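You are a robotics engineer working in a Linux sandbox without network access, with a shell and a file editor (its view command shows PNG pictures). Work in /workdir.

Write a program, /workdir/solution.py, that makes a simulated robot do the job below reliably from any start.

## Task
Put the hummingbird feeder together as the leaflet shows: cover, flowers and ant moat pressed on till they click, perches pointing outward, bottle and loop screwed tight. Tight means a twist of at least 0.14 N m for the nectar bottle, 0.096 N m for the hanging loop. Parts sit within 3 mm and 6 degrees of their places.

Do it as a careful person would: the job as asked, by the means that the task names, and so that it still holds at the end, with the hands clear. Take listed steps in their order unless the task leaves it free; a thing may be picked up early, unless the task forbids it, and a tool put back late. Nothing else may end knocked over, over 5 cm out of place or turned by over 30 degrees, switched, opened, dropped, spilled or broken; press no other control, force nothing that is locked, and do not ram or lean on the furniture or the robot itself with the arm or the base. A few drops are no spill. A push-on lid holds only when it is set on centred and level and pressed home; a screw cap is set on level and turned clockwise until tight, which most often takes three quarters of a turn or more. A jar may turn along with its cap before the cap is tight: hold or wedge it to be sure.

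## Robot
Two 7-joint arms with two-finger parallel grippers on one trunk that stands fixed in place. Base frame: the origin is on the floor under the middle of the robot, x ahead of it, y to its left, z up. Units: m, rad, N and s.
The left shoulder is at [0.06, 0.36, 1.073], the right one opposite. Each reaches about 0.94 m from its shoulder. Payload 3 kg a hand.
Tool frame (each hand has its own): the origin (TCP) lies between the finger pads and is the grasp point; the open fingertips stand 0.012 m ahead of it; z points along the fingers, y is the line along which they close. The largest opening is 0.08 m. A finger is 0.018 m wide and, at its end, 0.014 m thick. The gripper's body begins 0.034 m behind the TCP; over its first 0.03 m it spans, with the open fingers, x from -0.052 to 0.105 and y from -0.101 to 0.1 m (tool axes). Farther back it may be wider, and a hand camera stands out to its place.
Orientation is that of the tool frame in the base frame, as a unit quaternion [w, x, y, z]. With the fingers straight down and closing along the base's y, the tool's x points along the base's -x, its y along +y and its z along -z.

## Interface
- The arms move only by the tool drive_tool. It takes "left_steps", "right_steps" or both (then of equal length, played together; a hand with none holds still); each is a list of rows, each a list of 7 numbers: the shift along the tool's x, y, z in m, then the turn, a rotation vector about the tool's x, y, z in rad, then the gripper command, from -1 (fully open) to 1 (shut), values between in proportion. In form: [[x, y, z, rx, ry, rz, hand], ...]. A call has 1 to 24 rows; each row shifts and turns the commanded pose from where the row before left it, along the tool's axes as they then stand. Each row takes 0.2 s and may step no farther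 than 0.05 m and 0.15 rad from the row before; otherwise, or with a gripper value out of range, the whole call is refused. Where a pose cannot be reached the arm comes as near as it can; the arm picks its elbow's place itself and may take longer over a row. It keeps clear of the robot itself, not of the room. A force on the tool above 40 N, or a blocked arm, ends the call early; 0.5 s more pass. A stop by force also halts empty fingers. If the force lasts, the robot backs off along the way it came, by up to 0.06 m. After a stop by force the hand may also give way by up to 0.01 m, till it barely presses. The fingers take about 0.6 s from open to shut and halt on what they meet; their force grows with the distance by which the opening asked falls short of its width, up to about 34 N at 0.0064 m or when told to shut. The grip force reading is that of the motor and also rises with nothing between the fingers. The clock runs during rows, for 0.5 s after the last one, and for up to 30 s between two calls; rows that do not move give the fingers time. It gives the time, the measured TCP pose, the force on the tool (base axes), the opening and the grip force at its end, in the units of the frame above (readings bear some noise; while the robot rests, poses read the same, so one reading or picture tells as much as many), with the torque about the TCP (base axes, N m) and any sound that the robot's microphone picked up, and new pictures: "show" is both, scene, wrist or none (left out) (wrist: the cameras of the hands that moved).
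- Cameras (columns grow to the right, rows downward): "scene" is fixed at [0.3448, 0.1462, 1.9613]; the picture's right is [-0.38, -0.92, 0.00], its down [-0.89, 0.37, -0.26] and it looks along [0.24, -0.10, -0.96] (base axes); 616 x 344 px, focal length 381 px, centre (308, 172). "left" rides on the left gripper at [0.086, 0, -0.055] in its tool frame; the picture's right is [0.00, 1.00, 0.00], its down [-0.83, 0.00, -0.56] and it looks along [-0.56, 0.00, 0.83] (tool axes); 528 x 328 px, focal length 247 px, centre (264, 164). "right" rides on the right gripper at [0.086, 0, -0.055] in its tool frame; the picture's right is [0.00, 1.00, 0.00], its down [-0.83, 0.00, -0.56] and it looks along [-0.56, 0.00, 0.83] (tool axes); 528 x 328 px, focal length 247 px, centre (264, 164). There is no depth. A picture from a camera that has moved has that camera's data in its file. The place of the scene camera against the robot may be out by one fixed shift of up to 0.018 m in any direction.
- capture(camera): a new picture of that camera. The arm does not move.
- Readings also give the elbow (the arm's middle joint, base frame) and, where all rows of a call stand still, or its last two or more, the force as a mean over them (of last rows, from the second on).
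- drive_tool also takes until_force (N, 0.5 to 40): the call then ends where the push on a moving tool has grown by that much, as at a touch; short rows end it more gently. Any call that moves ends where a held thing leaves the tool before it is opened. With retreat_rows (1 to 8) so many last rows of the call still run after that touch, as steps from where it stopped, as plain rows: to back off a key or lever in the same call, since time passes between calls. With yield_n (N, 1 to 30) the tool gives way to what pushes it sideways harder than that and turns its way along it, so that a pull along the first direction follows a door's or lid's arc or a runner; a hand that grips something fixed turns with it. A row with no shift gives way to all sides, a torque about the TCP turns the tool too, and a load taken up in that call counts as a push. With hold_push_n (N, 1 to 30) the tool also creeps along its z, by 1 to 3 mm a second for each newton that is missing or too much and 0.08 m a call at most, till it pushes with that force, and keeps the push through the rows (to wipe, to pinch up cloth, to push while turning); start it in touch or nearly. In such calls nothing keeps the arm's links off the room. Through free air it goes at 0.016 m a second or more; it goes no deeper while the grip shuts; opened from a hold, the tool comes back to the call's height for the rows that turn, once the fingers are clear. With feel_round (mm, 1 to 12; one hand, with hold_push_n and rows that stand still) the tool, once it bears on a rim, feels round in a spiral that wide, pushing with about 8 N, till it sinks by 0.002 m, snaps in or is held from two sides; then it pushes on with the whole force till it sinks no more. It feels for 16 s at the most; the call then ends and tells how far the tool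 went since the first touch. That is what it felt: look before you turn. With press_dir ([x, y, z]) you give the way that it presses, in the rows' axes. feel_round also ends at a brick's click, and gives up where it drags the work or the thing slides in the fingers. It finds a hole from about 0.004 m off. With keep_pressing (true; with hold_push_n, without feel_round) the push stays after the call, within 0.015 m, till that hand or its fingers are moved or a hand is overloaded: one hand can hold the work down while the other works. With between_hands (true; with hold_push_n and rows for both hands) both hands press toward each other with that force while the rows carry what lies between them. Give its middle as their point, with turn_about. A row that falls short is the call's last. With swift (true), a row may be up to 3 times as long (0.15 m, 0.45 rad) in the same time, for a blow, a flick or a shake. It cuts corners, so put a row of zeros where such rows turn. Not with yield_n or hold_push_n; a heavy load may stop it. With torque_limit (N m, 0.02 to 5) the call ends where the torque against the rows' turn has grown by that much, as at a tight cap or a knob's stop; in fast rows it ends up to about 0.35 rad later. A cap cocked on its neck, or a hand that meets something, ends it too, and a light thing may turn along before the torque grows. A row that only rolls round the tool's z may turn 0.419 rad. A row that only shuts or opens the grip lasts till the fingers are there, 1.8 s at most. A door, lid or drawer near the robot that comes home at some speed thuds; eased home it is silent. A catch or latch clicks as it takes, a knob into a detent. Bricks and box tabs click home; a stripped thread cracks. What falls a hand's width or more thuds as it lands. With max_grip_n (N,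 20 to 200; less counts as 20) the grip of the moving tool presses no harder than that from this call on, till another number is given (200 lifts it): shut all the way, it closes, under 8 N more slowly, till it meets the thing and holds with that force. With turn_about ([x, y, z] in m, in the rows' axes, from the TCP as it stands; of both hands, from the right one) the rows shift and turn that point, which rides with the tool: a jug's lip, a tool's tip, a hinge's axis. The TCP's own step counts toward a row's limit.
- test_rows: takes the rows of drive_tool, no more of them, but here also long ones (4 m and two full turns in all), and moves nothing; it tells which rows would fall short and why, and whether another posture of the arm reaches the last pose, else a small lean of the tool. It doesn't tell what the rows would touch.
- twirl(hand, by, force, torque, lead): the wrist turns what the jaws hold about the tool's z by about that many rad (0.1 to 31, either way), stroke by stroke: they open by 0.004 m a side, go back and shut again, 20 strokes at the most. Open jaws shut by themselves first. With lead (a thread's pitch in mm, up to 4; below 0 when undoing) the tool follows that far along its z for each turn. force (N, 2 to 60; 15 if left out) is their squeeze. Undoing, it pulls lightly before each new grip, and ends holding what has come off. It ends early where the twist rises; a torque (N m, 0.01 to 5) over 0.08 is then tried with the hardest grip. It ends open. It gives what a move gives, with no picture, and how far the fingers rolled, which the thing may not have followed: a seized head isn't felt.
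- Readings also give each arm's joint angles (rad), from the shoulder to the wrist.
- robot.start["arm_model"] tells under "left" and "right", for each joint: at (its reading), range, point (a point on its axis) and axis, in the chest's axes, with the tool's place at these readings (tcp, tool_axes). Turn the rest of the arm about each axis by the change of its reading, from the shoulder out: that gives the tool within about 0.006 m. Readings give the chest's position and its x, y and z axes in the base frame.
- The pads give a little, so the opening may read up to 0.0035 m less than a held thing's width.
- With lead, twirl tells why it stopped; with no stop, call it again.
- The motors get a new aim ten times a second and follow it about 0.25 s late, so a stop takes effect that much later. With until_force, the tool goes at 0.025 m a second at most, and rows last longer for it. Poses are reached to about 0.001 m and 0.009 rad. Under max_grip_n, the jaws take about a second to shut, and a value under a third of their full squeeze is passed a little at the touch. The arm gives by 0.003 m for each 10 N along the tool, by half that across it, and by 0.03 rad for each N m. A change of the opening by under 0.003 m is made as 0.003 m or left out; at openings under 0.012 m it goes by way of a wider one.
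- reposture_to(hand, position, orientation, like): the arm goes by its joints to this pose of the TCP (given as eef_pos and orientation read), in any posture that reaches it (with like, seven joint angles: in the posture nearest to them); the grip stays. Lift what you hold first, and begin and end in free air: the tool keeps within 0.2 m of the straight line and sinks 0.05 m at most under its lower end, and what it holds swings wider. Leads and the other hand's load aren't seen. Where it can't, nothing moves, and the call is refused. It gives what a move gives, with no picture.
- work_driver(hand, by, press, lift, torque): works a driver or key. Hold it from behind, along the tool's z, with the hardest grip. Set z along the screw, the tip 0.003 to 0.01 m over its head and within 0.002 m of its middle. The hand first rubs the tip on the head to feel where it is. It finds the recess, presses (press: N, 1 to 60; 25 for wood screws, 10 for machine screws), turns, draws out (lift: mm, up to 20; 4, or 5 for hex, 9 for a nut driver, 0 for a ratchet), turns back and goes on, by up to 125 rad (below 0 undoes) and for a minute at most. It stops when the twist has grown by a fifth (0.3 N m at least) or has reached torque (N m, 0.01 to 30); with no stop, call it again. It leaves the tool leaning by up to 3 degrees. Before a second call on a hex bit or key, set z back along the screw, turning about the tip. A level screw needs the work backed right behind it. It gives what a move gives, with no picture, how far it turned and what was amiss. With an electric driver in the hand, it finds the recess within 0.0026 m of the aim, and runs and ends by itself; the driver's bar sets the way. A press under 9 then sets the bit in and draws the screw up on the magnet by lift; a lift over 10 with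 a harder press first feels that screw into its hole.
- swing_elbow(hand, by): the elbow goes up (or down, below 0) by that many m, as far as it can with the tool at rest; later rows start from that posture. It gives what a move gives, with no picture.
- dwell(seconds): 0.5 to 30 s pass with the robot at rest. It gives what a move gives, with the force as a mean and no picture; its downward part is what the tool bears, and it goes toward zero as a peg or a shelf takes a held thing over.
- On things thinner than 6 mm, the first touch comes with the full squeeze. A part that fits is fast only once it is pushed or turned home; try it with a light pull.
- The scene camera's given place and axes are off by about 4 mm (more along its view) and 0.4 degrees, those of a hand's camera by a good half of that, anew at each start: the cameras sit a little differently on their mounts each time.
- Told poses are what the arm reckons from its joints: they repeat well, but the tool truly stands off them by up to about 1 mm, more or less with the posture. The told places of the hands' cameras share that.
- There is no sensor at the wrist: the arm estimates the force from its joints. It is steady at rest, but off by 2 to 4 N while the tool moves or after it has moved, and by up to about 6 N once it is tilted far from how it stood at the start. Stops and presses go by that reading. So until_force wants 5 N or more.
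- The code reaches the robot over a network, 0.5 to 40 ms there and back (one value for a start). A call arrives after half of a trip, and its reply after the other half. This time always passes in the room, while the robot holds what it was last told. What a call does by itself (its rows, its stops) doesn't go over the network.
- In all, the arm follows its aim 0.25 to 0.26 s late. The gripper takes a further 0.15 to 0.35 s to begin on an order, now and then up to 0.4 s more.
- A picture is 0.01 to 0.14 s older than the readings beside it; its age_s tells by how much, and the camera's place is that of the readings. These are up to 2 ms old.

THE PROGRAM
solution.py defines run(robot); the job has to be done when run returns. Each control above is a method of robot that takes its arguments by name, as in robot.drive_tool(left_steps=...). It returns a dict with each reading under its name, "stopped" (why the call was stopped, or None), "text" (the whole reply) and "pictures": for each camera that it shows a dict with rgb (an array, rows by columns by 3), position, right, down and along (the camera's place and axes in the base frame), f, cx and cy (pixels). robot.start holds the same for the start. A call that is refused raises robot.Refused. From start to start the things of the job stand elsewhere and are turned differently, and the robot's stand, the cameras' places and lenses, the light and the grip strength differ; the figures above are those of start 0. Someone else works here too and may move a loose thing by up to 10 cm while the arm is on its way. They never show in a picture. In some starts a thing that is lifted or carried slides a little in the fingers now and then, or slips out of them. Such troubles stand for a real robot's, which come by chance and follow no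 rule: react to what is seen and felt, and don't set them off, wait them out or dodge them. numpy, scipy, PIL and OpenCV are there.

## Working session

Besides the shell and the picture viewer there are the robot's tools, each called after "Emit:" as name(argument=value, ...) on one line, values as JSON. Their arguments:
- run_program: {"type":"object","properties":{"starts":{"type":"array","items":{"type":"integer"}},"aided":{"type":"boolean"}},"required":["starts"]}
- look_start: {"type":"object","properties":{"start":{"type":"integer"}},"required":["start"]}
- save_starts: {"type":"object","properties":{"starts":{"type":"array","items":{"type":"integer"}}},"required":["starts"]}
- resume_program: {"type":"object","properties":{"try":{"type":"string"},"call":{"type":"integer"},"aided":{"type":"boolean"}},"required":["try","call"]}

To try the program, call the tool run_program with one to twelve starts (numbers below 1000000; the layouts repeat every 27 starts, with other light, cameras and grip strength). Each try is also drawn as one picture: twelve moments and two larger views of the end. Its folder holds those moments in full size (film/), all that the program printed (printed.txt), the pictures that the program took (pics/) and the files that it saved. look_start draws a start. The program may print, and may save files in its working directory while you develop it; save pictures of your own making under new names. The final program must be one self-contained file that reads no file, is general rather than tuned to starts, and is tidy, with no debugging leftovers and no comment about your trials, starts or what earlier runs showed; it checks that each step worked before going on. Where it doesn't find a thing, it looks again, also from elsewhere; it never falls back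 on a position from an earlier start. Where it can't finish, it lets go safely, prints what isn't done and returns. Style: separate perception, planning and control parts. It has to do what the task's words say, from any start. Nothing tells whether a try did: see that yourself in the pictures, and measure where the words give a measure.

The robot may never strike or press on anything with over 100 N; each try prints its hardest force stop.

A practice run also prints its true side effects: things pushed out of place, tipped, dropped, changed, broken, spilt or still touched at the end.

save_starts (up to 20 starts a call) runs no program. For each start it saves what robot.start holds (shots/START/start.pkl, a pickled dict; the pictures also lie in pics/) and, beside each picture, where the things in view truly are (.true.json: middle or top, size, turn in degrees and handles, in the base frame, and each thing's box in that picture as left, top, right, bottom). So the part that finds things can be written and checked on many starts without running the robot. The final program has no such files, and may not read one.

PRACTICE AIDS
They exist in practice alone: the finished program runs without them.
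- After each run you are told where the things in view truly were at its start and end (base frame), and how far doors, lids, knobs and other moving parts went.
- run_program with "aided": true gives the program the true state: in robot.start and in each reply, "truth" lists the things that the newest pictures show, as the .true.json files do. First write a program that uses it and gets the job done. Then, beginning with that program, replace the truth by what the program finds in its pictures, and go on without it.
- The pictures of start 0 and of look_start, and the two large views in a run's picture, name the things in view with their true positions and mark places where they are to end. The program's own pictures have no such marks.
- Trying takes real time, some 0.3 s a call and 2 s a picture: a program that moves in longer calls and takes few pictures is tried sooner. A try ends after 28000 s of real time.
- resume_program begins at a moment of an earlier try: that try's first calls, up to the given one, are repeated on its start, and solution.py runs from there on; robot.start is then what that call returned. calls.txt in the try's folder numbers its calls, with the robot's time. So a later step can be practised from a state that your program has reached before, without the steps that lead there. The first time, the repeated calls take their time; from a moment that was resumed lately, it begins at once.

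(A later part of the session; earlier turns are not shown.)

```bash
cd /workdir/dev; sed -n 320,606p src/20_perception.py
```

```text
    def cells(self, points):
        """Where points appear in the plan."""
        eye = self.view.eye
        scale = (self.top.height - eye[2]) / np.minimum(points[:, 2:] - eye[2], -0.005)
        return (self.top.local(eye + (points - eye) * scale)[:, :2] + self.BORDER) / self.STEP

    def point(self, cell, height):
        ground = moved(self.top.pose, np.append(np.asarray(cell) * self.STEP - self.BORDER, 0))
        return ground + (self.view.eye - ground) * height / (self.view.eye[2] - self.top.height)

    def cover(self, parts, grow=0):
        return fill(self.seen.shape, [self.cells(solid.points) for part in parts for solid in part.solids()], grow)

    def match(self, parts, slack):
        """How well parts agree with the maps at their best shift within the slack."""
        solids = [solid for part in parts for solid in part.solids() if solid.colour in self.maps]
        solids.sort(key=lambda solid: solid.points.mean(axis=0) @ (Z + 0.02 * (self.view.eye - parts[0].position)))
        cells = [self.cells(solid.points) for solid in solids]
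        low = np.floor(np.vstack(cells).min(axis=0)).astype(int) - 4
        size = np.ceil(np.vstack(cells).max(axis=0)).astype(int) - low + 5
        if size.max() > 400:
            return Match(0, 1, 0, np.zeros(3))
        labels, colours = np.zeros(size[::-1], np.uint8), sorted({solid.colour for solid in solids})
        for solid, corners in zip(solids, cells):
            labels[fill(labels.shape, [corners - low])] = colours.index(solid.colour) + 1
        surround = cv2.dilate(labels, disc(4)) > cv2.dilate(labels, disc(1)) * 255.0
        slack = round(slack / self.STEP)
        score = seen = 0
        for label, colour in enumerate(colours, 1):
            stencil = (labels == label).astype(np.float32)
            image = window(self.maps[colour], low - slack, size + 2 * slack)
            emphasis = 3 if colour != parts[0].kind.colour and len(parts) == 1 else 1
            score = score + emphasis * cv2.matchTemplate(image, stencil, cv2.TM_CCORR)
            score = score - cv2.matchTemplate(np.maximum(image, 0), surround.astype(np.float32), cv2.TM_CCORR)
            seen = seen + cv2.matchTemplate((image != 0).astype(np.float32), stencil, cv2.TM_CCORR)
        row, column = np.unravel_index(score.argmax(), score.shape)
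        rise = np.mean([solid.points[:, 2].mean() for solid in solids]) - self.top.height
        shift = self.point((column, row), rise) - self.point((slack, slack), rise)
        return Match(float(score[row, column]), np.count_nonzero(labels), float(seen[row, column]), shift)

    def blot_out(self, parts):
        """Takes parts that are accounted for out of the maps."""
        covered = self.cover(parts, grow=2)
        for value in self.maps.values():
            value[covered] = np.minimum(value[covered], -0.3)

    def patches(self, colour):
        """The points of the top under the patches of a colour."""
        mask = (self.maps[colour] > 0).astype(np.uint8)
        if colour == "clear":
            mask = cv2.morphologyEx(cv2.morphologyEx(mask, cv2.MORPH_CLOSE, disc(3)), cv2.MORPH_OPEN, disc(6))
        count, labels, _, centres = cv2.connectedComponentsWithStats(cv2.dilate(mask, disc(2)))
        areas = np.bincount(labels.ravel(), mask.ravel(), count) * self.STEP ** 2
        least, height = {"red": (20e-4, 0.014), "clear": (12e-4, 0.028), "green": (6e-4, 0.012),
                         "yellow": (1.5e-4, 0.009), "black": (1.2e-4, 0.007)}[colour]
        points = [self.point(centre, height) - height * Z for centre, area in zip(centres[1:], areas[1:]) if area > least]
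        return [point for point in points if self.top.inset(point) > -0.01]

    def identify(self, parts, spot, slack, span):
        """The best sighting near a spot of some parts that belong together, turned within a span."""
        origin = parts[0].spot

        def attempt(angle):
            motion = frame(spot) @ turn(Z, angle) @ frame(-origin)
            match = self.match([Part(part.kind, motion @ part.pose) for part in parts], slack)
            return match.score, angle, match, shifted(motion @ parts[0].pose, match.shift)

        step = min(20 if len(parts) == 1 else 10, span / 8)
        best = max(map(attempt, np.arange(-span / 2, span / 2, step) if span else [0]), key=lambda item: item[0])
        if span:
            best = max(best, *map(attempt, best[1] + step * np.array([-0.5, -0.25, 0.25, 0.5])), key=lambda item: item[0])
        score, _, match, pose = best
        weight = score / match.area / np.linalg.norm(pose[:3, 3] - self.view.eye) ** 0.5
        return Sighting(parts[0].kind, pose, score, score / max(match.seen, 0.5 * match.area), weight)

    def sightings(self):
        """The parts that the view shows."""
        found = []
        for colour in ("red", "green", "yellow", "black", "clear"):
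            for spot in self.patches(colour):
                sighting = max((self.identify([Part(kind, kind.rest)], spot, 0.008 + 0.35 * kind.radius, kind.symmetry)
                                for kind in KINDS if kind.colour == colour), key=lambda item: item.score)
                part = Part(sighting.kind, sighting.pose)
                if sighting.quality > 0.2 and colour == "clear":
                    support = fit_outlines([self.view], [part], [], part.footing, reaches=(5, 3, 2)).support
                    sighting = sighting._replace(weight=sighting.weight * (2 * support) ** 2)
                if sighting.quality > 0.2:
                    found.append(sighting)
                    self.blot_out([part])
        return found


def window(image, low, size):
    """A cut-out of an image, zero beyond its borders."""
    shift = np.array([[1, 0, -low[0]], [0, 1, -low[1]]], np.float32)
    return cv2.warpAffine(image, shift, tuple(int(n) for n in size), flags=cv2.INTER_NEAREST)


def merge(sightings, wanted):
    """Parts from the sightings of several views: of each kind up to the wanted number, the best supported first."""
    groups = []
    for sighting in sorted(sightings, key=lambda item: -item.weight):
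        spot = Part(sighting.kind, sighting.pose).middle
        near = [group for centre, group in groups if group[0].kind.colour == sighting.kind.colour
                and apart(centre, spot) < max(0.02, 0.7 * sighting.kind.radius)]
        if near:
            near[0].append(sighting)
        else:
            groups.append((spot, [sighting]))
    votes = []
    for _, group in groups:
        kind = max(KINDS, key=lambda kind: sum(item.weight ** 3 for item in group if item.kind is kind))
        votes.append((sum(item.weight for item in group), next(item for item in group if item.kind is kind)))
    votes.sort(key=lambda vote: -vote[0])
    return [Part(kind, item.pose) for kind, count in wanted.items()
            for item in [item for vote, item in votes if item.kind is kind and vote > 1][:count]]


# ---------------------------------------------------------------- measuring a pose from outlines

Fit = namedtuple("Fit", "motion mount support points")

ON_TOP = (0.01, 0.01, 0, 0, 0, 0.3)     # how far a pose may be off: along x, y, z and about them (rad)
EDGE_BIAS = 0.2                         # how far blur may move all edges in or out, in pixels


def outline(view, solids):
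    """Samples of the sharp outlines that no other of the solids covers: points, pixels, normals, colours."""
    samples, normals, offsets, starts = [], [], [], [0]
    for index, solid in enumerate(solids):
        pixels = view.project(solid.points)
        order = cv2.convexHull(pixels.astype(np.float32), returnPoints=False)[:, 0]
        corners, points = pixels[order], solid.points[order]
        sides = np.roll(corners, -1, axis=0) - corners
        lengths = np.maximum(np.linalg.norm(sides, axis=1), 1e-9)
        outward = sides[:, ::-1] * (1, -1) / lengths[:, None]
        normals.append(outward)
        offsets.append((corners * outward).sum(axis=1))
        starts.append(starts[-1] + len(corners))
        if solid.sharp:
            ends = np.cumsum(lengths)
            along = np.arange(0.7, ends[-1], max(1.5, ends[-1] / 300))
            k = np.searchsorted(ends, along)
            share = (1 - (ends[k] - along) / lengths[k])[:, None]
            samples.append((points[k] + (np.roll(points, -1, axis=0) - points)[k] * share, outward[k],
                            np.full(len(k), index)))
    points, outward, owner = (np.concatenate(column) for column in zip(*samples))
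    pixels = view.project(points)
    free = view.shows(pixels, 3)
    for gap in (0.2, 2.0):
        outside = np.maximum.reduceat((pixels + gap * outward) @ np.vstack(normals).T - np.concatenate(offsets),
                                      starts[:-1], axis=1) > 0
        outside[np.arange(len(owner)), owner] = True
        free &= outside.all(axis=1)
    return points[free], pixels[free], outward[free]


def clutter(view, others, colour):
    """For each pixel the height up to which an outline of this colour cannot be trusted there."""
    heights = np.zeros(view.rgb.shape[:2], np.float32)
    solids = [(np.inf if solid.colour == colour else solid.points[:, 2].max(), solid.points)
              for part in others for solid in part.solids()]
    for height, points in sorted(solids, key=lambda item: item[0]):
        if len(corners := np.round(view.silhouette(points)).astype(np.int32)):
            cv2.fillConvexPoly(heights, cv2.convexHull(corners), min(float(height), 9.0))
    return np.where(view.finger_mask, 9.0, cv2.dilate(heights, disc(2)))


def find_edges(view, colour, pixels, outward, reach):
    """Along each normal, the offset and the strength of the nearest strong step down in contrast."""
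    along = np.arange(-reach - 1, reach + 1.01, 0.5)
    lines = pixels[:, None] + outward[:, None] * along[:, None]
    sideways = outward[:, None, ::-1] * (0.7, -0.7)
    profiles = sum(contrast(sample(view.balanced, lines + k * sideways), colour) for k in (-1, 0, 1)) / 3
    fall, places = profiles[:, :-3] - profiles[:, 3:], (along[:-3] + along[3:]) / 2
    k = (fall * np.exp(-0.5 * (places / (1.2 * reach)) ** 2)).argmax(axis=1).clip(1, len(places) - 2)
    before, peak, after = (fall[np.arange(len(k)), k + step] for step in (-1, 0, 1))
    fine = np.clip(0.5 * (before - after) / np.minimum(before - 2 * peak + after, -1e-6), -1, 1)
    return places[k] + 0.5 * fine, np.where(peak >= 0.8 * np.maximum(before, after), peak, 0)


def fit_outlines(views, parts, others, pivot, spread=ON_TOP, reaches=(8, 5, 3, 2, 2), mount_spread=(0,) * 6):
    """The rigid motion that lays the parts' outlines on the edges in the views.

    The spreads tell how far the parts (in the pivot's frame) and the camera's mount may be off.
    Support is the share of the outlines that lies on an edge afterwards.
    """
    solids = [solid for part in parts for solid in part.solids()]
    colours = sorted({solid.colour for solid in solids if solid.sharp})
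    limits = {(view, colour): clutter(view, list(others) + [part for part in parts if part.kind.colour != colour
                                                            and len(parts) > 1], colour)
              for view in views for colour in colours}
    spreads, state = np.array([*spread, *mount_spread, EDGE_BIAS], float), np.zeros(13)
    cameras = [view.camera for view in views]
    support = count = 0
    for reach in (*reaches, None):
        motion = pivot @ frame(state[:3], rotation(state[3:6])) @ inverse(pivot)
        mount = frame(state[6:9], rotation(state[9:12]))
        rows, offsets, strengths = [np.zeros((0, 13))], [np.zeros(0)], [np.zeros(0)]
        for view, camera in zip(views, cameras):
            view.camera = camera @ mount
            for colour in colours:
                points, pixels, outward = outline(view, [solid._replace(points=moved(motion, solid.points))
                                                         for solid in solids if solid.colour == colour])
                column, row = pixels.round().astype(int).T
                keep = limits[view, colour][row, column] < points[:, 2] + 0.001
                points, pixels, outward = points[keep], pixels[keep], outward[keep]
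                if not len(points):
                    continue
                offset, strength = find_edges(view, colour, pixels, outward, reach or 2)
                local = view.local(points)
                slope = np.c_[outward, -(outward * local[:, :2]).sum(axis=1) / local[:, 2]] * view.focal / local[:, 2:]
                pull = slope @ view.camera[:3, :3].T
                lever = points - moved(motion, pivot[:3, 3])
                rows.append(np.c_[pull @ pivot[:3, :3], np.cross(lever, pull) @ pivot[:3, :3],
                                  -slope, -np.cross(local, slope), np.ones(len(points))])
                offsets.append(offset - state[12])
                strengths.append(strength / max(0.3 * np.percentile(strength, 75), 0.025))
            view.camera = camera
        rows, offsets, found = np.vstack(rows) * spreads, np.concatenate(offsets), np.concatenate(strengths) > 1
        count, support = len(found), np.sum(found & (np.abs(offsets) < 0.9)) / max(len(found), 1)
        if reach is None or found.sum() < 8:
            break
        rows, offsets, step = rows[found], offsets[found], np.zeros(13)
        prior = state / np.maximum(spreads, 1e-12)
        for scale in (reach / 2, reach / 4, reach / 5):
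            weights = 0.5 / (1 + ((offsets - rows @ step) / scale) ** 2)
            step = np.linalg.solve(rows.T * weights @ rows + np.eye(13), rows.T * weights @ offsets - prior)
        state += step * spreads
    return Fit(motion, mount, support, count)


def match_closely(plan, part, others):
    """The pose of a part that lies about where it did, with the evidence for it."""
    kind = part.kind
    sighting = plan.identify([part], part.spot, 0.018, kind.symmetry)
    first, matches = Part(kind, sighting.pose), []
    rolls = kind is LOOP        # it may lie rolled onto either side of its ring
    for angle, spin in itertools.product((0, 180), (0, 25, -25)) if rolls else [(0, 0)]:
        level = turned(first.pose, angle, first.spot)
        guess = Part(kind, level @ turn(Z, spin))
        pivot = frame(guess.middle, Part(kind, level).footing[:3, :3])
        fit = fit_outlines([plan.view], [guess], others, pivot, (0.01, 0.01, 0, 0.4 * rolls, 0.03 * rolls, 0.3))
        pose = fit.motion @ guess.pose
        if rolls:
            pose = shifted(turned(level, azimuth(pose[:3, 2]) - azimuth(level[:3, 2])), (pose - level)[:3, 3] * (X + Y))
        matches.append((pose, fit.support + 0.4 * max(sighting.quality, 0)))
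    return max(matches, key=lambda match: match[1])


def find_peg_turn(views, cover, others, turns):
    """Of some turns of the cover, the one that lays its pegs' outlines on the sharpest steps of shading."""
    pegs = np.array(around(PEG, 4))
    scores = np.zeros(len(turns))
    for view in views:
        shade = np.log(view.balanced[..., 0] + 0.05)
        hidden = clutter(view, others, None) > cover.position[2] + 0.012
        hidden |= view.mask([moved(cover.pose, SOCKET)], grow=2)
        for k, angle in enumerate(turns):
            solids = [Solid(moved(turned(cover.pose, angle), peg), "red") for peg in pegs]
            _, pixels, outward = outline(view, solids)
            column, row = pixels.round().astype(int).T
            lines = (pixels[:, None] + outward[:, None] * np.array([[-0.9], [0.9]]))[~hidden[row, column]]
            if len(lines):
                steps = np.convolve(np.diff(sample(shade, lines))[:, 0], np.ones(3) / 3, "same")
                scores[k] += np.minimum(np.abs(steps), 0.2).sum() / math.sqrt(len(lines) + 20)
    near = np.abs(turns - turns[scores.argmax()]) < 2.1
    weights = np.maximum(scores - 0.85 * scores.max(), 0) * near
    return float(weights @ turns / max(weights.sum(), 1e-9)), scores.max() / max(np.median(scores), 1e-9)


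def measure_held(view, part, tool, others):
    """The pose of a part between the fingers: about as it was gripped, or else as it has slid down since."""
    pivot = frame(tool[:3, 3]) @ turn(Z, azimuth(tool[:3, 0]))
    fit = fit_outlines([view], [part], others, pivot, (0.0005, 0.0004, 0.0005, 0.004, 0.01, 0.04), (5, 3, 2, 2))
    for spin in (20, -20) if part.kind is LOOP else ():     # it may have lain rolled
        roll = part.pose @ turn(Z, spin) @ inverse(part.pose)
        rolled = fit_outlines([view], [Part(LOOP, roll @ part.pose)], others, pivot,
                              (0.001, 0.0005, 0.001, 0.01, 0.06, 0.2), (8, 5, 3, 2, 2))
        if rolled.support > fit.support + 0.1:
            fit = rolled._replace(motion=rolled.motion @ roll)
    if fit.support < 0.5 and fit.points > 70:
        for slide in (0.003, 0.007, 0.011):
            slid = fit_outlines([view], [Part(part.kind, raised(part.pose, -slide))], others, pivot,
                                (0.001, 0.0005, 0.002, 0.004, 0.06, 0.04), (8, 5, 3, 2, 2))
            if slid.support > max(fit.support + 0.1, 0.55):
                fit = slid._replace(motion=slid.motion @ frame(-slide * Z))
```

```bash
cd /workdir/dev; sed -n 1,330p src/30_planning.py
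```

```text
# ======================================================================================
# Planning
# ======================================================================================

def tool_pose(point, facing, pitch=0, roll=0):
    """The tool pointing down with its camera toward an azimuth; a pitch raises the camera's side."""
    return frame(point) @ turn(Z, facing) @ turn(X, roll) @ turn(Y, -pitch) @ turn(X, 180)


def backed(pose, distance):
    return pose @ frame(-distance * Z)


# ---------------------------------------------------------------- what an arm reaches

Posture = namedtuple("Posture", "stretch bend twist outward wrist elbow")


class Reach:
    """The geometry of an arm that holds its elbow up."""

    UPPER_ARM, FOREARM, WRIST_OFFSET, HAND = 0.3266, 0.3928, 0.088, 0.207
    FOREARM_DIP = math.radians(12.1)
    STRETCH = 0.712         # the most from the shoulder to the wrist
    CROSSING = 0.18         # how far a hand goes over to the other arm's side

    def __init__(self, start, side):
        model = start["arm_model"][side]
        self.side, self.sign = side, 1 if side == "left" else -1
        self.shoulder = np.add(start["chest position"], model["point"][0])
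        way = -np.sign(np.dot(model["axis"][6], model["tool_axes"][2]))
        self.rolls = np.sort(way * np.degrees(model["range"][6])) + (12, -12)
        self.shunned = []   # poses at which something went wrong

    def posture(self, tip, pointing):
        flange = tip - self.HAND * pointing
        forearm = unit((flange - self.shoulder) * (1, 1, 0))
        for _ in range(4):
            outward = unit(forearm - (forearm @ pointing) * pointing)
            wrist = flange - self.WRIST_OFFSET * outward
            span = wrist - self.shoulder
            stretch = math.hypot(*span)
            cosine = (self.FOREARM ** 2 + stretch ** 2 - self.UPPER_ARM ** 2) / (2 * self.FOREARM * stretch)
            pitch = math.asin(span[2] / stretch) - math.acos(min(cosine, 1))
            heading = polar(1, azimuth(span))
            forearm = heading * math.cos(pitch - self.FOREARM_DIP) + Z * math.sin(pitch - self.FOREARM_DIP)
        elbow = wrist - self.FOREARM * (heading * math.cos(pitch) + Z * math.sin(pitch))
        twist = angle_between(pointing - (pointing @ forearm) * forearm, forearm * forearm[2] - Z)
        steady = angle_between(outward, forearm - (forearm @ pointing) * pointing) < 8
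        return Posture(stretch, angle_between(forearm, pointing) * steady, twist, outward, wrist, elbow)

    def roll(self, pose, posture=None):
        """The wrist's roll, anticlockwise seen from behind the tool and 0 with the camera toward the arm."""
        outward = (posture or self.posture(pose[:3, 3], pose[:3, 2])).outward
        roll = math.degrees(math.atan2(-outward @ pose[:3, 1], -outward @ pose[:3, 0]))
        return self.rolls.mean() + wrapped(roll - self.rolls.mean())

    def strain(self, pose, posture=None):
        """A cost that grows toward the arm's limits and is infinite beyond them."""
        posture = posture or self.posture(pose[:3, 3], pose[:3, 2])
        roll = self.roll(pose, posture)
        spare_roll = min(roll - self.rolls[0], self.rolls[1] - roll)
        crossing = -self.sign * min(pose[1, 3], posture.wrist[1], key=lambda y: self.sign * y)
        if not (0.25 < posture.stretch < self.STRETCH and posture.bend > 12 and posture.twist < 125
                and spare_roll > 0 and crossing < self.CROSSING):
            return math.inf
        return (30 * max(posture.stretch - 0.685, 0) + 0.03 * max(20 - spare_roll, 0) + 0.03 * max(30 - posture.bend, 0)
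                + 0.02 * max(posture.twist - 85, 0) + 3 * max(crossing - 0.05, 0)
                + sum(2 for other in self.shunned if within(pose, other, 0.02, 8)))

    def drawn_in(self, pose, height, radius):
        """The pose at no less than a height, moved toward the shoulder till it is within a radius and within reach."""
        pose = raised(pose, max(height - pose[2, 3], 0))
        inward = unit((self.shoulder - pose[:3, 3]) * (1, 1, 0))
        pose = shifted(pose, inward * max(apart(pose[:3, 3], self.shoulder) - radius, 0))
        for _ in range(3):
            excess = self.posture(pose[:3, 3], pose[:3, 2]).stretch - self.STRETCH + 0.006
            pose = shifted(pose, inward * max(excess, 0))
        return pose

    def between(self, start, goal):
        """Poses from one to another, swinging about the shoulder and rolling within the wrist's range."""
        ends = []
        for pose in (start, goal):
            heading = azimuth(pose[:3, 3] - self.shoulder)
            ends.append([heading, apart(pose[:3, 3], self.shoulder), pose[2, 3], self.roll(pose),
                         *pose[:3, 2] @ turn(Z, heading)[:3, :3]])
        swing, _, _, roll = np.subtract(ends[1], ends[0])[:4]
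        sweep = math.hypot(max(abs(swing + roll), abs(roll)), angle_between(start[:3, 2], goal[:3, 2]))
        count = math.ceil(max(np.linalg.norm(goal[:3, 3] - start[:3, 3]) / 0.042, sweep / 7.8, 1))
        path = []
        for heading, radius, height, roll, *pointing in np.linspace(*ends, count + 1)[1:-1]:
            tip = self.shoulder * (1, 1, 0) + polar(radius, heading) + height * Z
            pointing = unit(turn(Z, heading)[:3, :3] @ pointing)
            camera_side = turn(pointing, -roll)[:3, :3] @ -self.posture(tip, pointing).outward
            path.append(frame(tip, np.c_[camera_side, np.cross(pointing, camera_side), pointing]))
        return path + [goal]

    def station(self, ahead, inward, up):
        """A pose with the fingers down and the camera looking ahead, given from the shoulder."""
        return tool_pose(self.shoulder + (ahead, -self.sign * inward, up), 180)


# ---------------------------------------------------------------- what is in the way

def box_distances(points, boxes):
    """The distance of each point from each box."""
    outside = np.abs(points - boxes.mean(axis=2)[:, None]) - np.ptp(boxes, axis=2)[:, None] / 2
    return np.sqrt((np.maximum(outside, 0) ** 2).sum(axis=2))


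def box_bounds(pose, boxes):
    """The lowest and the highest coordinates of each box that rides with a pose."""
    middles, halves = moved(pose, boxes.mean(axis=2)), np.ptp(boxes, axis=2) / 2 @ np.abs(pose[:3, :3]).T
    return middles - halves, middles + halves


class Obstacles:
    """The top, the walls, the leaflet and some parts. Gaps are what is left beyond a safe margin."""

    RIGHT_ROOM, LEFT_ROOM = 0.15, 0.45      # beyond the ends of the top

    def __init__(self, top, parts):
        clouds = [top.leaflet_cloud, *(part.cloud for part in parts)]
        self.top, self.points = top, np.vstack(clouds)
        self.margins = np.where(np.arange(len(self.points)) < len(clouds[0]), 0.003, 0.001)
        self.holes = [(part.position, radius) for part in parts for kind, lid, radius in ((BASE, COVER, 0.07), (COVER, BOTTLE, 0.04))
                      if part.kind is kind and not any(other.kind is lid and apart(other.position, part.position) < 0.01
                                                       for other in parts)]
        self.tall = self.points[self.points[:, 2] > top.height + 0.06]

    def gaps(self, pose, posture, boxes):
        """The gaps of a hand made of boxes: to the things and walls, and to the top."""
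        margins = np.where(np.arange(len(boxes)) < 4, 0.0005, 0.003)
        local = (self.points - pose[:3, 3]) @ pose[:3, :3]
        near = ((local > boxes[..., 0].min(axis=0) - 0.03) & (local < boxes[..., 1].max(axis=0) + 0.03)).all(axis=1)
        gap = (box_distances(local[near], boxes) - self.margins[near] - margins[:, None]).min(initial=0.03)

        low, high = box_bounds(inverse(self.top.pose) @ pose, boxes)
        low, high = (low - margins[:, None]).min(axis=0), (high + margins[:, None]).max(axis=0)
        gap = min(gap, self.top.size[0] + Top.WALL_GAP - 0.002 - high[0], low[1] + self.RIGHT_ROOM,
                  self.top.size[1] + self.LEFT_ROOM - high[1])

        axle = 0.07 * np.cross(pose[:3, 2], posture.outward)
        for a, b, radius in ((posture.wrist - axle, posture.wrist + axle, 0.065), (posture.wrist, posture.elbow, 0.08)):
            along = np.clip((self.tall - a) @ (b - a) / ((b - a) @ (b - a)), 0, 1)
            gap = min(gap, np.linalg.norm(self.tall - a - along[:, None] * (b - a), axis=1).min() - radius)
        return gap, low[2]

    def cost(self, reach, poses, opening):
        """The cost of the worst of some poses of a hand; infinite if one is out of reach or touches something."""
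        postures, strain, tightness = [], 0, 0
        for pose in poses:
            postures.append(reach.posture(pose[:3, 3], pose[:3, 2]))
            strain = max(strain, reach.strain(pose, postures[-1]))
            if strain == math.inf:
                return strain
        boxes = gripper_boxes(opening)
        for pose, posture in zip(poses, postures):
            gap, floor_gap = self.gaps(pose, posture, boxes)
            if min(gap, floor_gap) < 0:
                return math.inf
            tightness = max(tightness, 200 * (0.007 - gap))
        return strain + tightness

    def detours(self, start, goal):
        """The corners of ways that bend round the hole next to the goal, the shorter first."""
        ways = []
        for centre, radius in (hole for hole in self.holes if apart(hole[0], goal[:3, 3]) < hole[1] + 0.04):
            first, last = (azimuth(end[:3, 3] - centre) for end in (start, goal))
            aside = math.degrees(math.acos(min((radius + 0.02) / max(apart(centre, start[:3, 3]), 1e-6), 1)))
            for way in (1, -1):
                angles = last - way * np.arange((way * (last - first)) % 360 - aside, 10, -25)
                ways.append([frame(centre * (X + Y) + polar(radius + 0.02, angle) + goal[2, 3] * Z, goal[:3, :3])
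                             for angle in angles])
        return sorted(ways, key=len)

    def route(self, reach, start, goal, boxes, laden=False):
        """A way between two poses, as low as will do; for a laden hand over the top and not over open holes."""
        def gap(pose):
            return min(self.gaps(pose, reach.posture(pose[:3, 3], pose[:3, 2]), boxes))

        def passable(pose, room):
            distances = [np.linalg.norm(pose[:3, 3] - end[:3, 3]) for end in (start, goal)]
            needed = min(room, *(end_gap + 5 * room * distance for end_gap, distance in zip(end_gaps, distances)))
            return (min(distances) < 0.04 or reach.strain(pose) < math.inf) and gap(pose) > needed - 0.002

        def safety(point):
            """0 off the top, 1 over a hole, 2 elsewhere."""
            return (self.top.inset(point) > least_inset) * (2 - any(
                apart(point, centre) < radius < min(apart(end[:3, 3], centre) for end in (start, goal))
                for centre, radius in self.holes))

        end_gaps = gap(start), gap(goal)
        least_inset = min(0.035, *(self.top.inset(end[:3, 3]) - 0.005 for end in (start, goal)))
        level = max(start[2, 3], goal[2, 3])
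        ways = [[]] + [[reach.drawn_in(end, level + rise, radius) for end in (start, goal)] for radius, rise in sorted(
            itertools.product((1, 0.75, 0.67, 0.6, 0.5), (0, 0.03, 0.07, 0.12, 0.18, 0.25)), key=lambda way: way[1] - 0.25 * way[0])]
        ways += self.detours(start, goal) * laden
        for room, care in [(0.02, 2), (0.01, 2), (0.02, 1), (0.01, 1)] * laden + [(0.02, 0), (0.002, 0)]:
            for corners in ways:
                path = []
                for a, b in itertools.pairwise([start, *corners, goal]):
                    if not np.allclose(a, b, atol=1e-4):
                        path += reach.between(a, b) + [b]       # a pose that comes twice keeps the corner from being cut
                if all(safety(pose[:3, 3]) >= care for pose in path) and all(passable(pose, room) for pose in path):
                    return path[:-1]
        raise Trouble("there is no clear way for the arm")


# ---------------------------------------------------------------- grasps

# The tool's pose is in the part's frame. Only grasps that fit are used to put a part into the feeder.
Grasp = namedtuple("Grasp", "pose opening width cost fits")

# Where a part is gripped as it lies: the point between the pads, the azimuths of the camera, the width there,
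# and the least height of the fingertips. A low point is held by the pads' lower corner, so far off their middle.
Hold = namedtuple("Hold", "point facings width tip_height rolls fitting_pitches cost corner",
                  defaults=[(0,), (), 0, 0])
PITCHES, SLIGHT_PITCHES = (0, 10, -10, 20, -20, 30, -27, 38, -33, 46, 54), (0, 10, -10, 20, -20)
ROUND_ROLLS = (0, 15, -15, 28, -28, 38, -38)
HOLDS = {
    BASE: [Hold(polar(0.0608, angle) + 0.0245 * Z, (angle - 90, angle + 90), 0.0025, 0.0155, (0,), PITCHES)
           for angle in range(0, 360, 15) if 25 < angle % 90 < 65],
    PERCH: [Hold((0.001, 0, 0.012), (0,), 0.0138, 0.0025, (0, 14, -14), SLIGHT_PITCHES),
            Hold((0.001, 0, 0.012), (180,), 0.0138, 0.0025, (0, 14, -14), SLIGHT_PITCHES, cost=0.3),
            Hold((0, 0, 0.013), (90, 270), 0.0138, 0.0062, (0, 12, -12), cost=1, corner=0.004),
            Hold((0, 0, 0.012), (16, 32, 148, 164, 196, 212, 328, 344), 0.018, 0.0062, cost=2.5, corner=0.004),
            Hold((0, 0, 0.013), (58, 74, 106, 122, 238, 254, 286, 302), 0.018, 0.0062, cost=3, corner=0.004)],
    COVER: [Hold(0.021 * Z, range(45, 360, 90), 0.0489, 0.014, (0,), SLIGHT_PITCHES)],
    FLOWER: [Hold(0.0132 * Z, range(18, 360, 36), 0.0258, 0.0035, (0,), SLIGHT_PITCHES)],
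    BOTTLE: [Hold((0.024, 0, 0.0277), (0,), 0.0546, 0.003, ROUND_ROLLS, (-27, -20, -10)),
             Hold((0.024, 0, 0.0277), (180,), 0.0546, 0.003, ROUND_ROLLS, cost=0.5),
             Hold((0, 0, 0.0277), (0, 180), 0.0546, 0.003, ROUND_ROLLS),
             Hold((-0.019, 0, 0.0277), (0, 180), 0.0546, 0.003, ROUND_ROLLS, cost=0.4),
             Hold((-0.048, 0, 0.0277), (0, 180), 0.042, 0.003, ROUND_ROLLS, cost=1)],
    MOAT: [Hold(0.02 * Z, range(0, 360, 20), 0.0513, 0.006, (0,), SLIGHT_PITCHES)],
    LOOP: [Hold((-0.0124, 0, 0.0117), (0,), 0.0196, 0.0018, (0,), (-20,)),
           Hold((-0.0130, 0, 0.0125), (180,), 0.0196, 0.0018),
           Hold((0.0062, 0, 0.0064), (0, 180), 0.0276, 0.0014, cost=1, corner=0.005),
           Hold((-0.0125, 0, 0.013), (14, 28, 152, 166, 194, 208, 332, 346), 0.025, 0.007, cost=2, corner=0.005)]}

# Where the fingers close, and how far, to turn a fitted perch straight: on its block, or at both ends of its bar.
TRIMMING_HOLDS = [Hold((0.003, 0, 0.012), (0, 180), 0.0125, 0.005),
                  Hold((0.0265, 0, 0.0025), (0, 180), 0.0366, -0.003, (0, 12, -12), cost=1),
                  Hold((0.0265, 0, 0.0025), (20, 160, 200, 340), 0.0347, -0.003, (0, 12, -12), cost=2)]

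# Where a part can be pinched however it lies: the point between the pads, the line across them and the width.
PINCHES = {
    BASE: [(polar(0.0608, angle) + 0.02 * Z, polar(1, angle), 0.0025) for angle in range(45, 360, 90)],
    PERCH: [(0.009 * Z, Y, 0.0138), (0.012 * Z, X, 0.0138), (0.0084 * Z, Z, 0.0166),
            (0.0265 * X + 0.0025 * Z, Y, 0.036), (0.0155 * X + 0.0025 * Z, Y, 0.0045)],
    COVER: [(0.021 * Z, polar(1, angle), 0.0489) for angle in range(0, 180, 15)],
    FLOWER: [(0.007 * Z, Z, 0.0141)] + [(height * Z, polar(1, angle), width) for angle in range(18, 180, 36)
                                        for height, width in ((0.0132, 0.0258), (0.005, 0.0176))],
    BOTTLE: [(height * Z, polar(1, angle), 0.0556) for angle in range(0, 180, 20) for height in (0.045, 0.08)],
    MOAT: [(0.018 * Z, polar(1, angle), 0.0513) for angle in range(0, 180, 20)],
    LOOP: [(0.005 * Z, polar(1, angle), 0.0196) for angle in range(0, 180, 30)] + [
        (RING_HEIGHT * Z, X, 0.028), ((RING_HEIGHT + 0.008) * Z, Y, 0.0052), (0.0197 * Z, Z, 0.0393)]}


def deepest(pose, opening, tip_height, cloud, width=None):
    """A tool's pose drawn back till it clears the ground and a part on it; None if that leaves nothing to hold.

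    With a width, the fingers must also be free to close on that width.
    """
    boxes = gripper_boxes(opening)
    lows = box_bounds(pose, boxes)[0][:, 2]
    least = max(max(tip_height - lows[:2].min(), 0.0045 - lows[2:].min()) / -pose[2, 2], -0.002)
    for back in np.arange(least, 0.0105, 0.002):
        local = moved(inverse(backed(pose, back)), cloud)
        if box_distances(local, boxes[4:7]).min() >= 0.002 and (width is None or min(
                box_distances(local, fingers[:4]).min() for fingers in (boxes, gripper_boxes(width + 0.003))) > 0):
            return backed(pose, back)
    return None


def grasps_at(kind, holds):
    """The grasps of a part that lies as it should, the cheapest first."""
    found, cloud = [], moved(kind.rest, kind.cloud)
    for hold in holds:
        for facing, pitch, roll in itertools.product(hold.facings, PITCHES, hold.rolls):
            opening = hold.width + (0.011 if roll else 0.015)
            pose = tool_pose(hold.point, facing, pitch, roll) @ frame(hold.corner * np.sign(pitch) * X)
            if (pose := deepest(pose, opening, hold.tip_height, cloud)) is not None:
                fits = pitch in hold.fitting_pitches and abs(roll) <= 15 * (kind is BOTTLE)
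                cost = hold.cost + 0.03 * abs(pitch + 20 * (fits and kind in (BOTTLE, LOOP))) + 0.05 * abs(roll)
                found.append(Grasp(inverse(kind.rest) @ pose, opening, hold.width, cost, fits))
    return sorted(found, key=lambda grasp: grasp.cost)


@cache
def grasps(kind):
    return grasps_at(kind, HOLDS[kind])


def pinches(part):
    """The grasps of a part that lies any way up, or where the usual ones do not get at it; the cheapest first."""
    grounded = Part(part.kind, raised(part.pose, -moved(part.pose, part.kind.points)[:, 2].min()))
    found, cloud = [], grounded.cloud
    for (point, line, width), way, pitch, offset, back in itertools.product(
            PINCHES[part.kind], (1, -1), PITCHES, (0, 0.005, -0.005), (0, 0.006)):
        across, opening = way * part.pose[:3, :3] @ line, width + 0.011
        roll = angle_between(across, Z) - 90
        pose = tool_pose(moved(grounded.pose, point), azimuth(across) + 90, pitch, roll) @ frame((offset, 0, -back))
        if abs(roll) < 40 and (pose := deepest(pose, opening, 0.0012, cloud, width)) is not None:
            shift = moved(inverse(pose) @ grounded.pose, point)     # of the point from the middle of the pads
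            if shift[2] < 0.0105:
                cost = 0.015 * abs(pitch) + 0.04 * abs(roll) + 100 * np.linalg.norm(shift) + (width < 0.006)
                found.append(Grasp(inverse(grounded.pose) @ pose, opening, width, cost, False))
    return sorted(found, key=lambda grasp: grasp.cost)


def crests(part):
    """The middles of some high, level places of a part."""
    found, cloud, middle = [], part.cloud, part.middle
    for point in sorted(cloud, key=lambda point: apart(point, middle) - 2 * point[2]):
        level = cloud[np.abs(cloud[:, 2] - point[2]) < 0.002]
        for _ in range(3):
            plateau = level[np.linalg.norm((level - point)[:, :2], axis=1) < 0.0101]
            point = np.append(plateau[:, :2].mean(axis=0), plateau[:, 2].max())
        if len(found) < 4 and all(apart(point, crest) > 0.005 for crest in found):
            found.append(point)
    return found


def touches(part):
    """The ways to set a fingertip down on a part, or into the loop's ring, as grasps of no width; the cheapest first."""
    found, cloud, hooked = [], part.cloud, part.kind is LOOP and not part.askew
    points = [moved(part.pose, RING_HEIGHT * Z) - 0.0015 * Z] if hooked else crests(part)
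```

```bash
cd /workdir/dev; sed -n 330,611p src/30_planning.py
```

```text
    points = [moved(part.pose, RING_HEIGHT * Z) - 0.0015 * Z] if hooked else crests(part)
    tips = [(FULL_OPENING, side * 0.047, 0) for side in (1, -1)]        # opening, place across the tool, roll
    tips += [(SHUT, 0.014 * np.sign(roll), roll) for roll in (0, 15, -15, 30, -30) if not hooked]
    facings = range(0, 360, 4 if hooked else 15)
    for point, (opening, across, roll), facing, pitch in itertools.product(points, tips, facings, PITCHES):
        pose = tool_pose(point, facing, pitch, roll) @ frame((0.009 * np.sign(pitch), -across, -0.012))
        if box_distances(moved(inverse(raised(pose, 0.002)), cloud), gripper_boxes(opening)).min() > 0:
            cost = 0.02 * abs(abs(pitch) - 30 * hooked) + 0.04 * abs(roll) + 80 * apart(point, part.middle) + 10 * opening
            found.append(Grasp(inverse(part.pose) @ pose, opening, 0, cost, False))
    return sorted(found, key=lambda grasp: grasp.cost)


# The grip from above for screwing: the height of the TCP over the part's origin, the opening and the width.
TopGrip = namedtuple("TopGrip", "height opening width")
TOP_GRIPS = {BOTTLE: TopGrip(0.090, 0.075, 0.0546), LOOP: TopGrip(RING_HEIGHT + 0.003, 0.045, 0.006)}


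# ---------------------------------------------------------------- what to move where

Move = namedtuple("Move", "cost part reach grasp goal seated")


class Planner:
    STANDOFF = 0.075        # back along the tool, where a part is looked at before it is picked
    HOVER = 0.055           # over a place, where it is looked at before a part is put there
    SITE_RADIUS = 0.112     # that the feeder needs, with its perches
    SITE_REACH = 0.745      # from a shoulder, within which the arm can do every step

    def __init__(self, scene, reaches):
        self.scene, self.reaches = scene, reaches

    def obstacles(self, *leaving_out):
        return Obstacles(self.scene.top, self.scene.others(*leaving_out))

    def serving(self, site):
        return [reach for reach in self.reaches if apart(site, reach.shoulder) < self.SITE_REACH
                and reach.sign * site[1] > TAB_RADIUS + 0.01 - Reach.CROSSING]

    def crowding(self, site, margin):
        return [part for part in self.scene.loose if part.kind is not BASE and np.linalg.norm(
            (part.cloud[::5] - site)[:, :2], axis=1).min() < self.SITE_RADIUS + margin]

    def choose_site(self):
        """The place for the feeder that asks for the fewest parts to be moved aside or passed between the arms."""
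        top = self.scene.top

        def cost(site):
            reaches, crowding = self.serving(site), self.crowding(site, 0.01)
            passed = [part for part in self.scene.loose if part not in crowding and not any(
                apart(part.middle, reach.shoulder) < 0.85 and reach.sign * part.middle[1] > -Reach.CROSSING
                for reach in reaches)]
            return (len(crowding) + len(passed) + 20 * max(0.135 - top.leaflet_gap(site), 0)
                    + 20 * max(0.11 - top.inset(site), 0)
                    + sum(15 * max(apart(site, reach.shoulder) - 0.69, 0) for reach in reaches) / len(reaches))

        sites = top.grid(0.01)
        sites = sites[(top.inset(sites) > 0.086) & (top.leaflet_gap(sites) > self.SITE_RADIUS)]
        tried = []
        for site in sorted((site for site in sites if self.serving(site)), key=cost):
            if len(tried) < 12 and all(apart(site, other) > 0.035 for other in tried):
                tried.append(site)
                if self.works_out(site):
                    return site
        if not tried:
            raise Trouble("there is no room for the feeder within reach")
        return tried[0]

    def works_out(self, site):
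        """Plays the whole job through in thought."""
        scene = Scene(self.scene.top)
        scene.site, scene.loose = site, [Part(part.kind, part.pose) for part in self.scene.loose]
        planner, spare_moves = Planner(scene, self.reaches), 14
        try:
            for kind in KINDS:
                while scene.lying(kind) and spare_moves:
                    move = planner.next_move(kind)
                    if move.seated:
                        move.part.pose = move.goal
                        scene.count_in(move.part)
                    else:
                        move.part.pose = move.part.kind.laid(move.goal, scene.top.height)
                        spare_moves -= 1
        except Trouble:
            return False
        return not scene.loose

    def pick_cost(self, obstacles, reach, pose, grasp):
        tool = pose @ grasp.pose
        poses = [tool, raised(tool, 0.02), *(backed(tool, distance) for distance in (0.015, 0.04, self.STANDOFF))]
        return obstacles.cost(reach, poses, grasp.opening)

    def place_cost(self, obstacles, reach, pose, grasp):
        tool = pose @ grasp.pose
        poses = [tool, raised(tool, self.HOVER), raised(tool, 0.02), backed(tool, 0.02), backed(tool, 0.05)]
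        return obstacles.cost(reach, poses, grasp.opening)

    def picks(self, part, obstacles, choice, most):
        """The cheapest ways for each arm to pick a part: cost, arm, grasp."""
        picks = []
        for reach in self.reaches:
            costs = ((grasp.cost + self.pick_cost(obstacles, reach, part.pose, grasp), reach, grasp) for grasp in choice)
            picks += itertools.islice((pick for pick in costs if pick[0] < math.inf), most)
        return sorted(picks, key=lambda pick: pick[0])

    def best_move(self, part, obstacles, picks, goals, seated):
        best = Move(math.inf, part, None, None, None, seated)
        for cost, reach, grasp in picks:
            for goal in goals if cost + 0.15 < best.cost else ():
                total = cost + self.place_cost(obstacles, reach, goal, grasp)
                if total < best.cost:
                    best = Move(total, part, reach, grasp, goal, seated)
        return best

    def seating(self, part):
        """The best way to take a part straight to a seat."""
        obstacles = self.obstacles(part)
        picks = self.picks(part, obstacles, [grasp for grasp in grasps(part.kind) if grasp.fits], 14)
        return self.best_move(part, obstacles, picks, self.scene.free_seats(part.kind), True)

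    def free_spots(self, part, spare=0):
        """Places where a part can lie with some room to spare, the roomiest and handiest first."""
        scene, top, radius = self.scene, self.scene.top, part.kind.radius + spare
        spots = top.grid(0.015)
        rooms = [top.inset(spots) + 0.2 * radius, top.leaflet_gap(spots) - 0.012,
                 np.linalg.norm(spots - scene.site, axis=1) - self.SITE_RADIUS - 0.005]
        rooms += [KDTree(other.cloud[:, :2]).query(spots[:, :2])[0]
                  for other in scene.loose if other is not part]
        room = np.min(rooms, axis=0) - radius
        far = np.min([np.linalg.norm((spots - reach.shoulder)[:, :2], axis=1)
                      for reach in self.serving(scene.site) or self.reaches], axis=0)
        costs = 40 * np.maximum(0.04 - room, 0) + 8 * np.maximum(far - 0.7, 0) + np.linalg.norm(spots - part.middle, axis=1)
        return [spots[k] for k in np.argsort(costs) if room[k] > 0.01]

    def takers(self, part):
        """The arms and easy grasps that can bring a part to a free seat."""
        obstacles, goals = self.obstacles(part), self.scene.free_seats(part.kind)
        easy = [grasp for grasp in grasps(part.kind) if grasp.fits and grasp.cost < 0.7]
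        return list(itertools.islice(((reach, grasp) for grasp in easy for reach in self.reaches if any(
            self.place_cost(obstacles, reach, goal, grasp) < math.inf for goal in goals)), 24))

    def relocation(self, part, away_from=()):
        """The best way to lay a part where it is out of the way and easy to take to its seat."""
        obstacles, kind = self.obstacles(part), part.kind
        future = Planner(self.scene.foreseen(kind), self.reaches)
        picks = self.picks(part, obstacles, grasps(kind), 6)
        takers, future_obstacles = future.takers(part) if picks else [], future.obstacles(part)
        best, tried = Move(math.inf, part, None, None, None, False), 0
        for spot in self.free_spots(part) if takers else ():
            if any(apart(spot, other.middle) < kind.radius + 0.12 for other in away_from) or not any(
                    apart(spot, reach.shoulder) < 0.84 and reach.sign * spot[1] > -Reach.CROSSING for _, reach, _ in picks):
                continue
            for angle in range(0, 360, 30):
                goal = frame(spot) @ turn(Z, angle) @ kind.rest
                move = self.best_move(part, obstacles, picks, [goal], False)
                if move.cost + 0.1 < best.cost:
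                    later = next((cost for reach, grasp in takers
                                  if (cost := self.pick_cost(future_obstacles, reach, goal, grasp)) < 1.5), math.inf)
                    best = min(best, move._replace(cost=move.cost + later), key=lambda move: move.cost)
            tried += 1
            if best.cost < picks[0][0] + 0.3 * tried or tried > 60:
                break
        return best

    def righting(self, part):
        """The best way to pinch a part and let it go so that it topples to lie as it should, or nearer to that."""
        obstacles, kind, options = self.obstacles(part), part.kind, []
        releases = [tool_pose((0, 0, 0), 0, pitch, roll) for pitch in (*PITCHES, 62) for roll in (0, 12, -12)]
        for grasp in pinches(part):
            poses = np.array(releases) @ inverse(grasp.pose)
            pose = poses[(kind.lean(poses[:, 2, :3]) + [0.2 * angle_between(tool[:3, 2], -Z) for tool in releases]).argmin()]
            lowest = moved(pose, kind.points)[:, 2].min()
            drop = max(lowest - box_bounds(pose @ grasp.pose, gripper_boxes(grasp.opening))[0][:, 2].min() + 0.004, 0)
            options.append((grasp.cost + 0.03 * kind.lean(pose[2, :3]) + 100 * drop, grasp, raised(pose, drop - lowest)))
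        outcomes = kind.lean(kind.toppled(np.array([pose[2, :3] for *_, pose in options]).reshape(-1, 3)))
        best, spots = Move(math.inf, part, None, None, None, False), self.free_spots(part, 0.015)
        for k in np.argsort([cost for cost, *_ in options] + 0.05 * outcomes):
            cost, grasp, pose = options[k]
            if cost + 0.05 * outcomes[k] + 0.7 > best.cost:
                break
            for pick_cost, reach, _ in self.picks(part, obstacles, [grasp._replace(cost=cost + 0.05 * outcomes[k])], 1):
                near = [spot for spot in spots if apart(spot, reach.shoulder) < 0.78 and reach.sign * spot[1] > -0.12]
                goals = [frame(spot - moved(pose, kind.middle) * (X + Y)) @ turned(pose, angle, moved(pose, kind.middle))
                         for spot in near[:24:4] for angle in range(0, 360, 45)]
                best = min(best, self.best_move(part, obstacles, [(pick_cost, reach, grasp)], goals, False),
                           key=lambda move: move.cost)
        return best

    def dragging(self, part):
        """The best way to slide a part under the fingertips to where there is more room about it."""
        obstacles, top = self.obstacles(part), self.scene.top
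        standing = KDTree(obstacles.points[obstacles.points[:, 2] > part.cloud[:, 2].min() + 0.004, :2])
        shifts = np.array([[polar(length, angle) for length in np.arange(0, 0.065, 0.01)] for angle in range(0, 360, 15)])
        places = part.middle + shifts
        far = np.min([np.linalg.norm((places - reach.shoulder)[..., :2], axis=2) for reach in self.reaches], axis=0)
        room = np.minimum(np.minimum(standing.query(places[..., :2])[0], top.inset(places) + 0.02) - part.kind.radius, 0.05)
        gain = room - 0.5 * np.maximum(far - 0.76, 0)
        gain = (gain - gain[0, 0]) * np.logical_and.accumulate(room > room[0, 0] - 0.002, axis=1)
        picks = self.picks(part, obstacles, touches(part), 6) if gain.max() > 0.008 else []
        moves = [self.best_move(part, obstacles, picks, [shifted(part.pose, shifts.reshape(-1, 3)[k])], False)
                 for k in np.argsort(-gain, axis=None)[:12] if gain.flat[k] > 0.008]
        return next((move for move in moves if move.cost < math.inf), Move(math.inf, part, None, None, None, False))

    def shut_in(self, part):
        """Whether a part will be hard to get at once the feeder has grown."""
        obstacles = Obstacles(self.scene.top, self.scene.foreseen(part.kind).feeder)
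        return not any(grasp.cost + self.pick_cost(obstacles, reach, part.pose, grasp) < 3
                       for grasp in grasps(part.kind) for reach in self.reaches)

    def freeing(self, parts):
        """Moves that get one of some parts to lie where it is easy to take, from the most direct on."""
        yield from (self.righting(part) if part.askew else self.relocation(part) for part in parts)
        for part in parts:
            choice = pinches(part) if part.askew else grasps(part.kind)
            for other in sorted(self.scene.loose, key=lambda other: apart(other.middle, part.middle)):
                if other is not part and not other.askew and apart(other.middle, part.middle) < other.kind.radius + 0.14 \
                        and self.picks(part, self.obstacles(part, other), choice, 1):
                    yield self.relocation(other, away_from=[part])
            if not self.picks(part, self.obstacles(part), choice, 1):
                yield self.dragging(part)
                yield self.righting(part)

    def moves(self, kind):
        """Moves toward seating a part of this kind, the most fitting first; some may be impossible."""
        scene = self.scene
        hindering = sorted((part for part in scene.loose if part.askew), key=lambda part: -part.middle[2]) or self.crowding(
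            scene.site, -0.003 if scene.feeder else 0.004)
        if not hindering:
            if kind in (BASE, BOTTLE):
                yield from self.freeing([part for part in scene.loose if part.kind is not kind and self.shut_in(part)])
            yield min(map(self.seating, scene.lying(kind)), key=lambda move: move.cost)
        yield from self.freeing(hindering or scene.lying(kind))

    def next_move(self, kind):
        for move in self.moves(kind):
            if move.cost < math.inf:
                return move
        raise Trouble(f"no arm can get the {kind.name} to its place")

    def allows(self, move):
        """Whether a planned move is still possible."""
        obstacles = self.obstacles(move.part)
        return (self.pick_cost(obstacles, move.reach, move.part.pose, move.grasp)
                + self.place_cost(obstacles, move.reach, move.goal, move.grasp)) < math.inf

    def leaves_room(self, part, reach, tool, opening):
        """Whether the hand that holds a part touches nothing at a pose."""
        posture = reach.posture(tool[:3, 3], tool[:3, 2])
        return min(self.obstacles(part).gaps(tool, posture, gripper_boxes(opening))) > -0.003

    def viewpoints(self, reach, part):
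        """Poses from which the camera sees a part from several sides, slants and distances."""
        obstacles, poses = self.obstacles(), []
        toward_arm = azimuth(reach.shoulder - part.position)
        for roll, pitch, distance in ((-80, 0, 0.17), (-80, -30, 0.2), (0, 0, 0.26), (0, 25, 0.17), (80, 25, 0.22),
                                      (80, -30, 0.17), (165, 0, 0.17), (165, -25, 0.22)):
            choice = (tool_pose(part.middle, toward_arm - reach.sign * roll + aside, pitch + lean)
                      @ frame(-CAMERA - (distance + further) * CAMERA_AIM) for aside, further, lean in itertools.product(
                          (0, 25, -25), (0, 0.05, 0.1), (0, 12, -12, 24)))
            poses += itertools.islice((pose for pose in choice if obstacles.cost(
                reach, [pose, raised(pose, -0.015)], FULL_OPENING) < 1), 1)
        return poses

    def nudging(self, perch):
        """The arm and the grasp, if there is one, by which a perch can be turned on its peg."""
        picks = self.picks(perch, self.obstacles(perch), grasps_at(PERCH, TRIMMING_HOLDS), 8)
        return picks[0][1:] if picks else (None, None)

    def screwing(self, part, preferred):
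        """The arm and the tool's first pose for half a turn of a standing part."""
        obstacles, grip, best = self.obstacles(part), TOP_GRIPS[part.kind], (math.inf, None, None)
        facings = azimuth(part.pose[:3, 0]) + np.arange(0, 360, 180 if part.kind is LOOP else 20)
        for reach, facing in itertools.product(self.reaches, facings):
            tool = tool_pose(part.position + grip.height * Z, facing)
            stroke = [turned(tool, -angle) for angle in range(0, 181, 20)]
            cost = obstacles.cost(reach, stroke + [raised(tool, 0.035)], grip.opening) + (reach is not preferred)
            if cost < best[0] and reach.roll(stroke[-1]) < reach.roll(tool):
                best = cost, reach, tool
        if best[0] == math.inf:
            raise Trouble(f"no arm can turn the {part.kind.name}")
        return best[1:]
```

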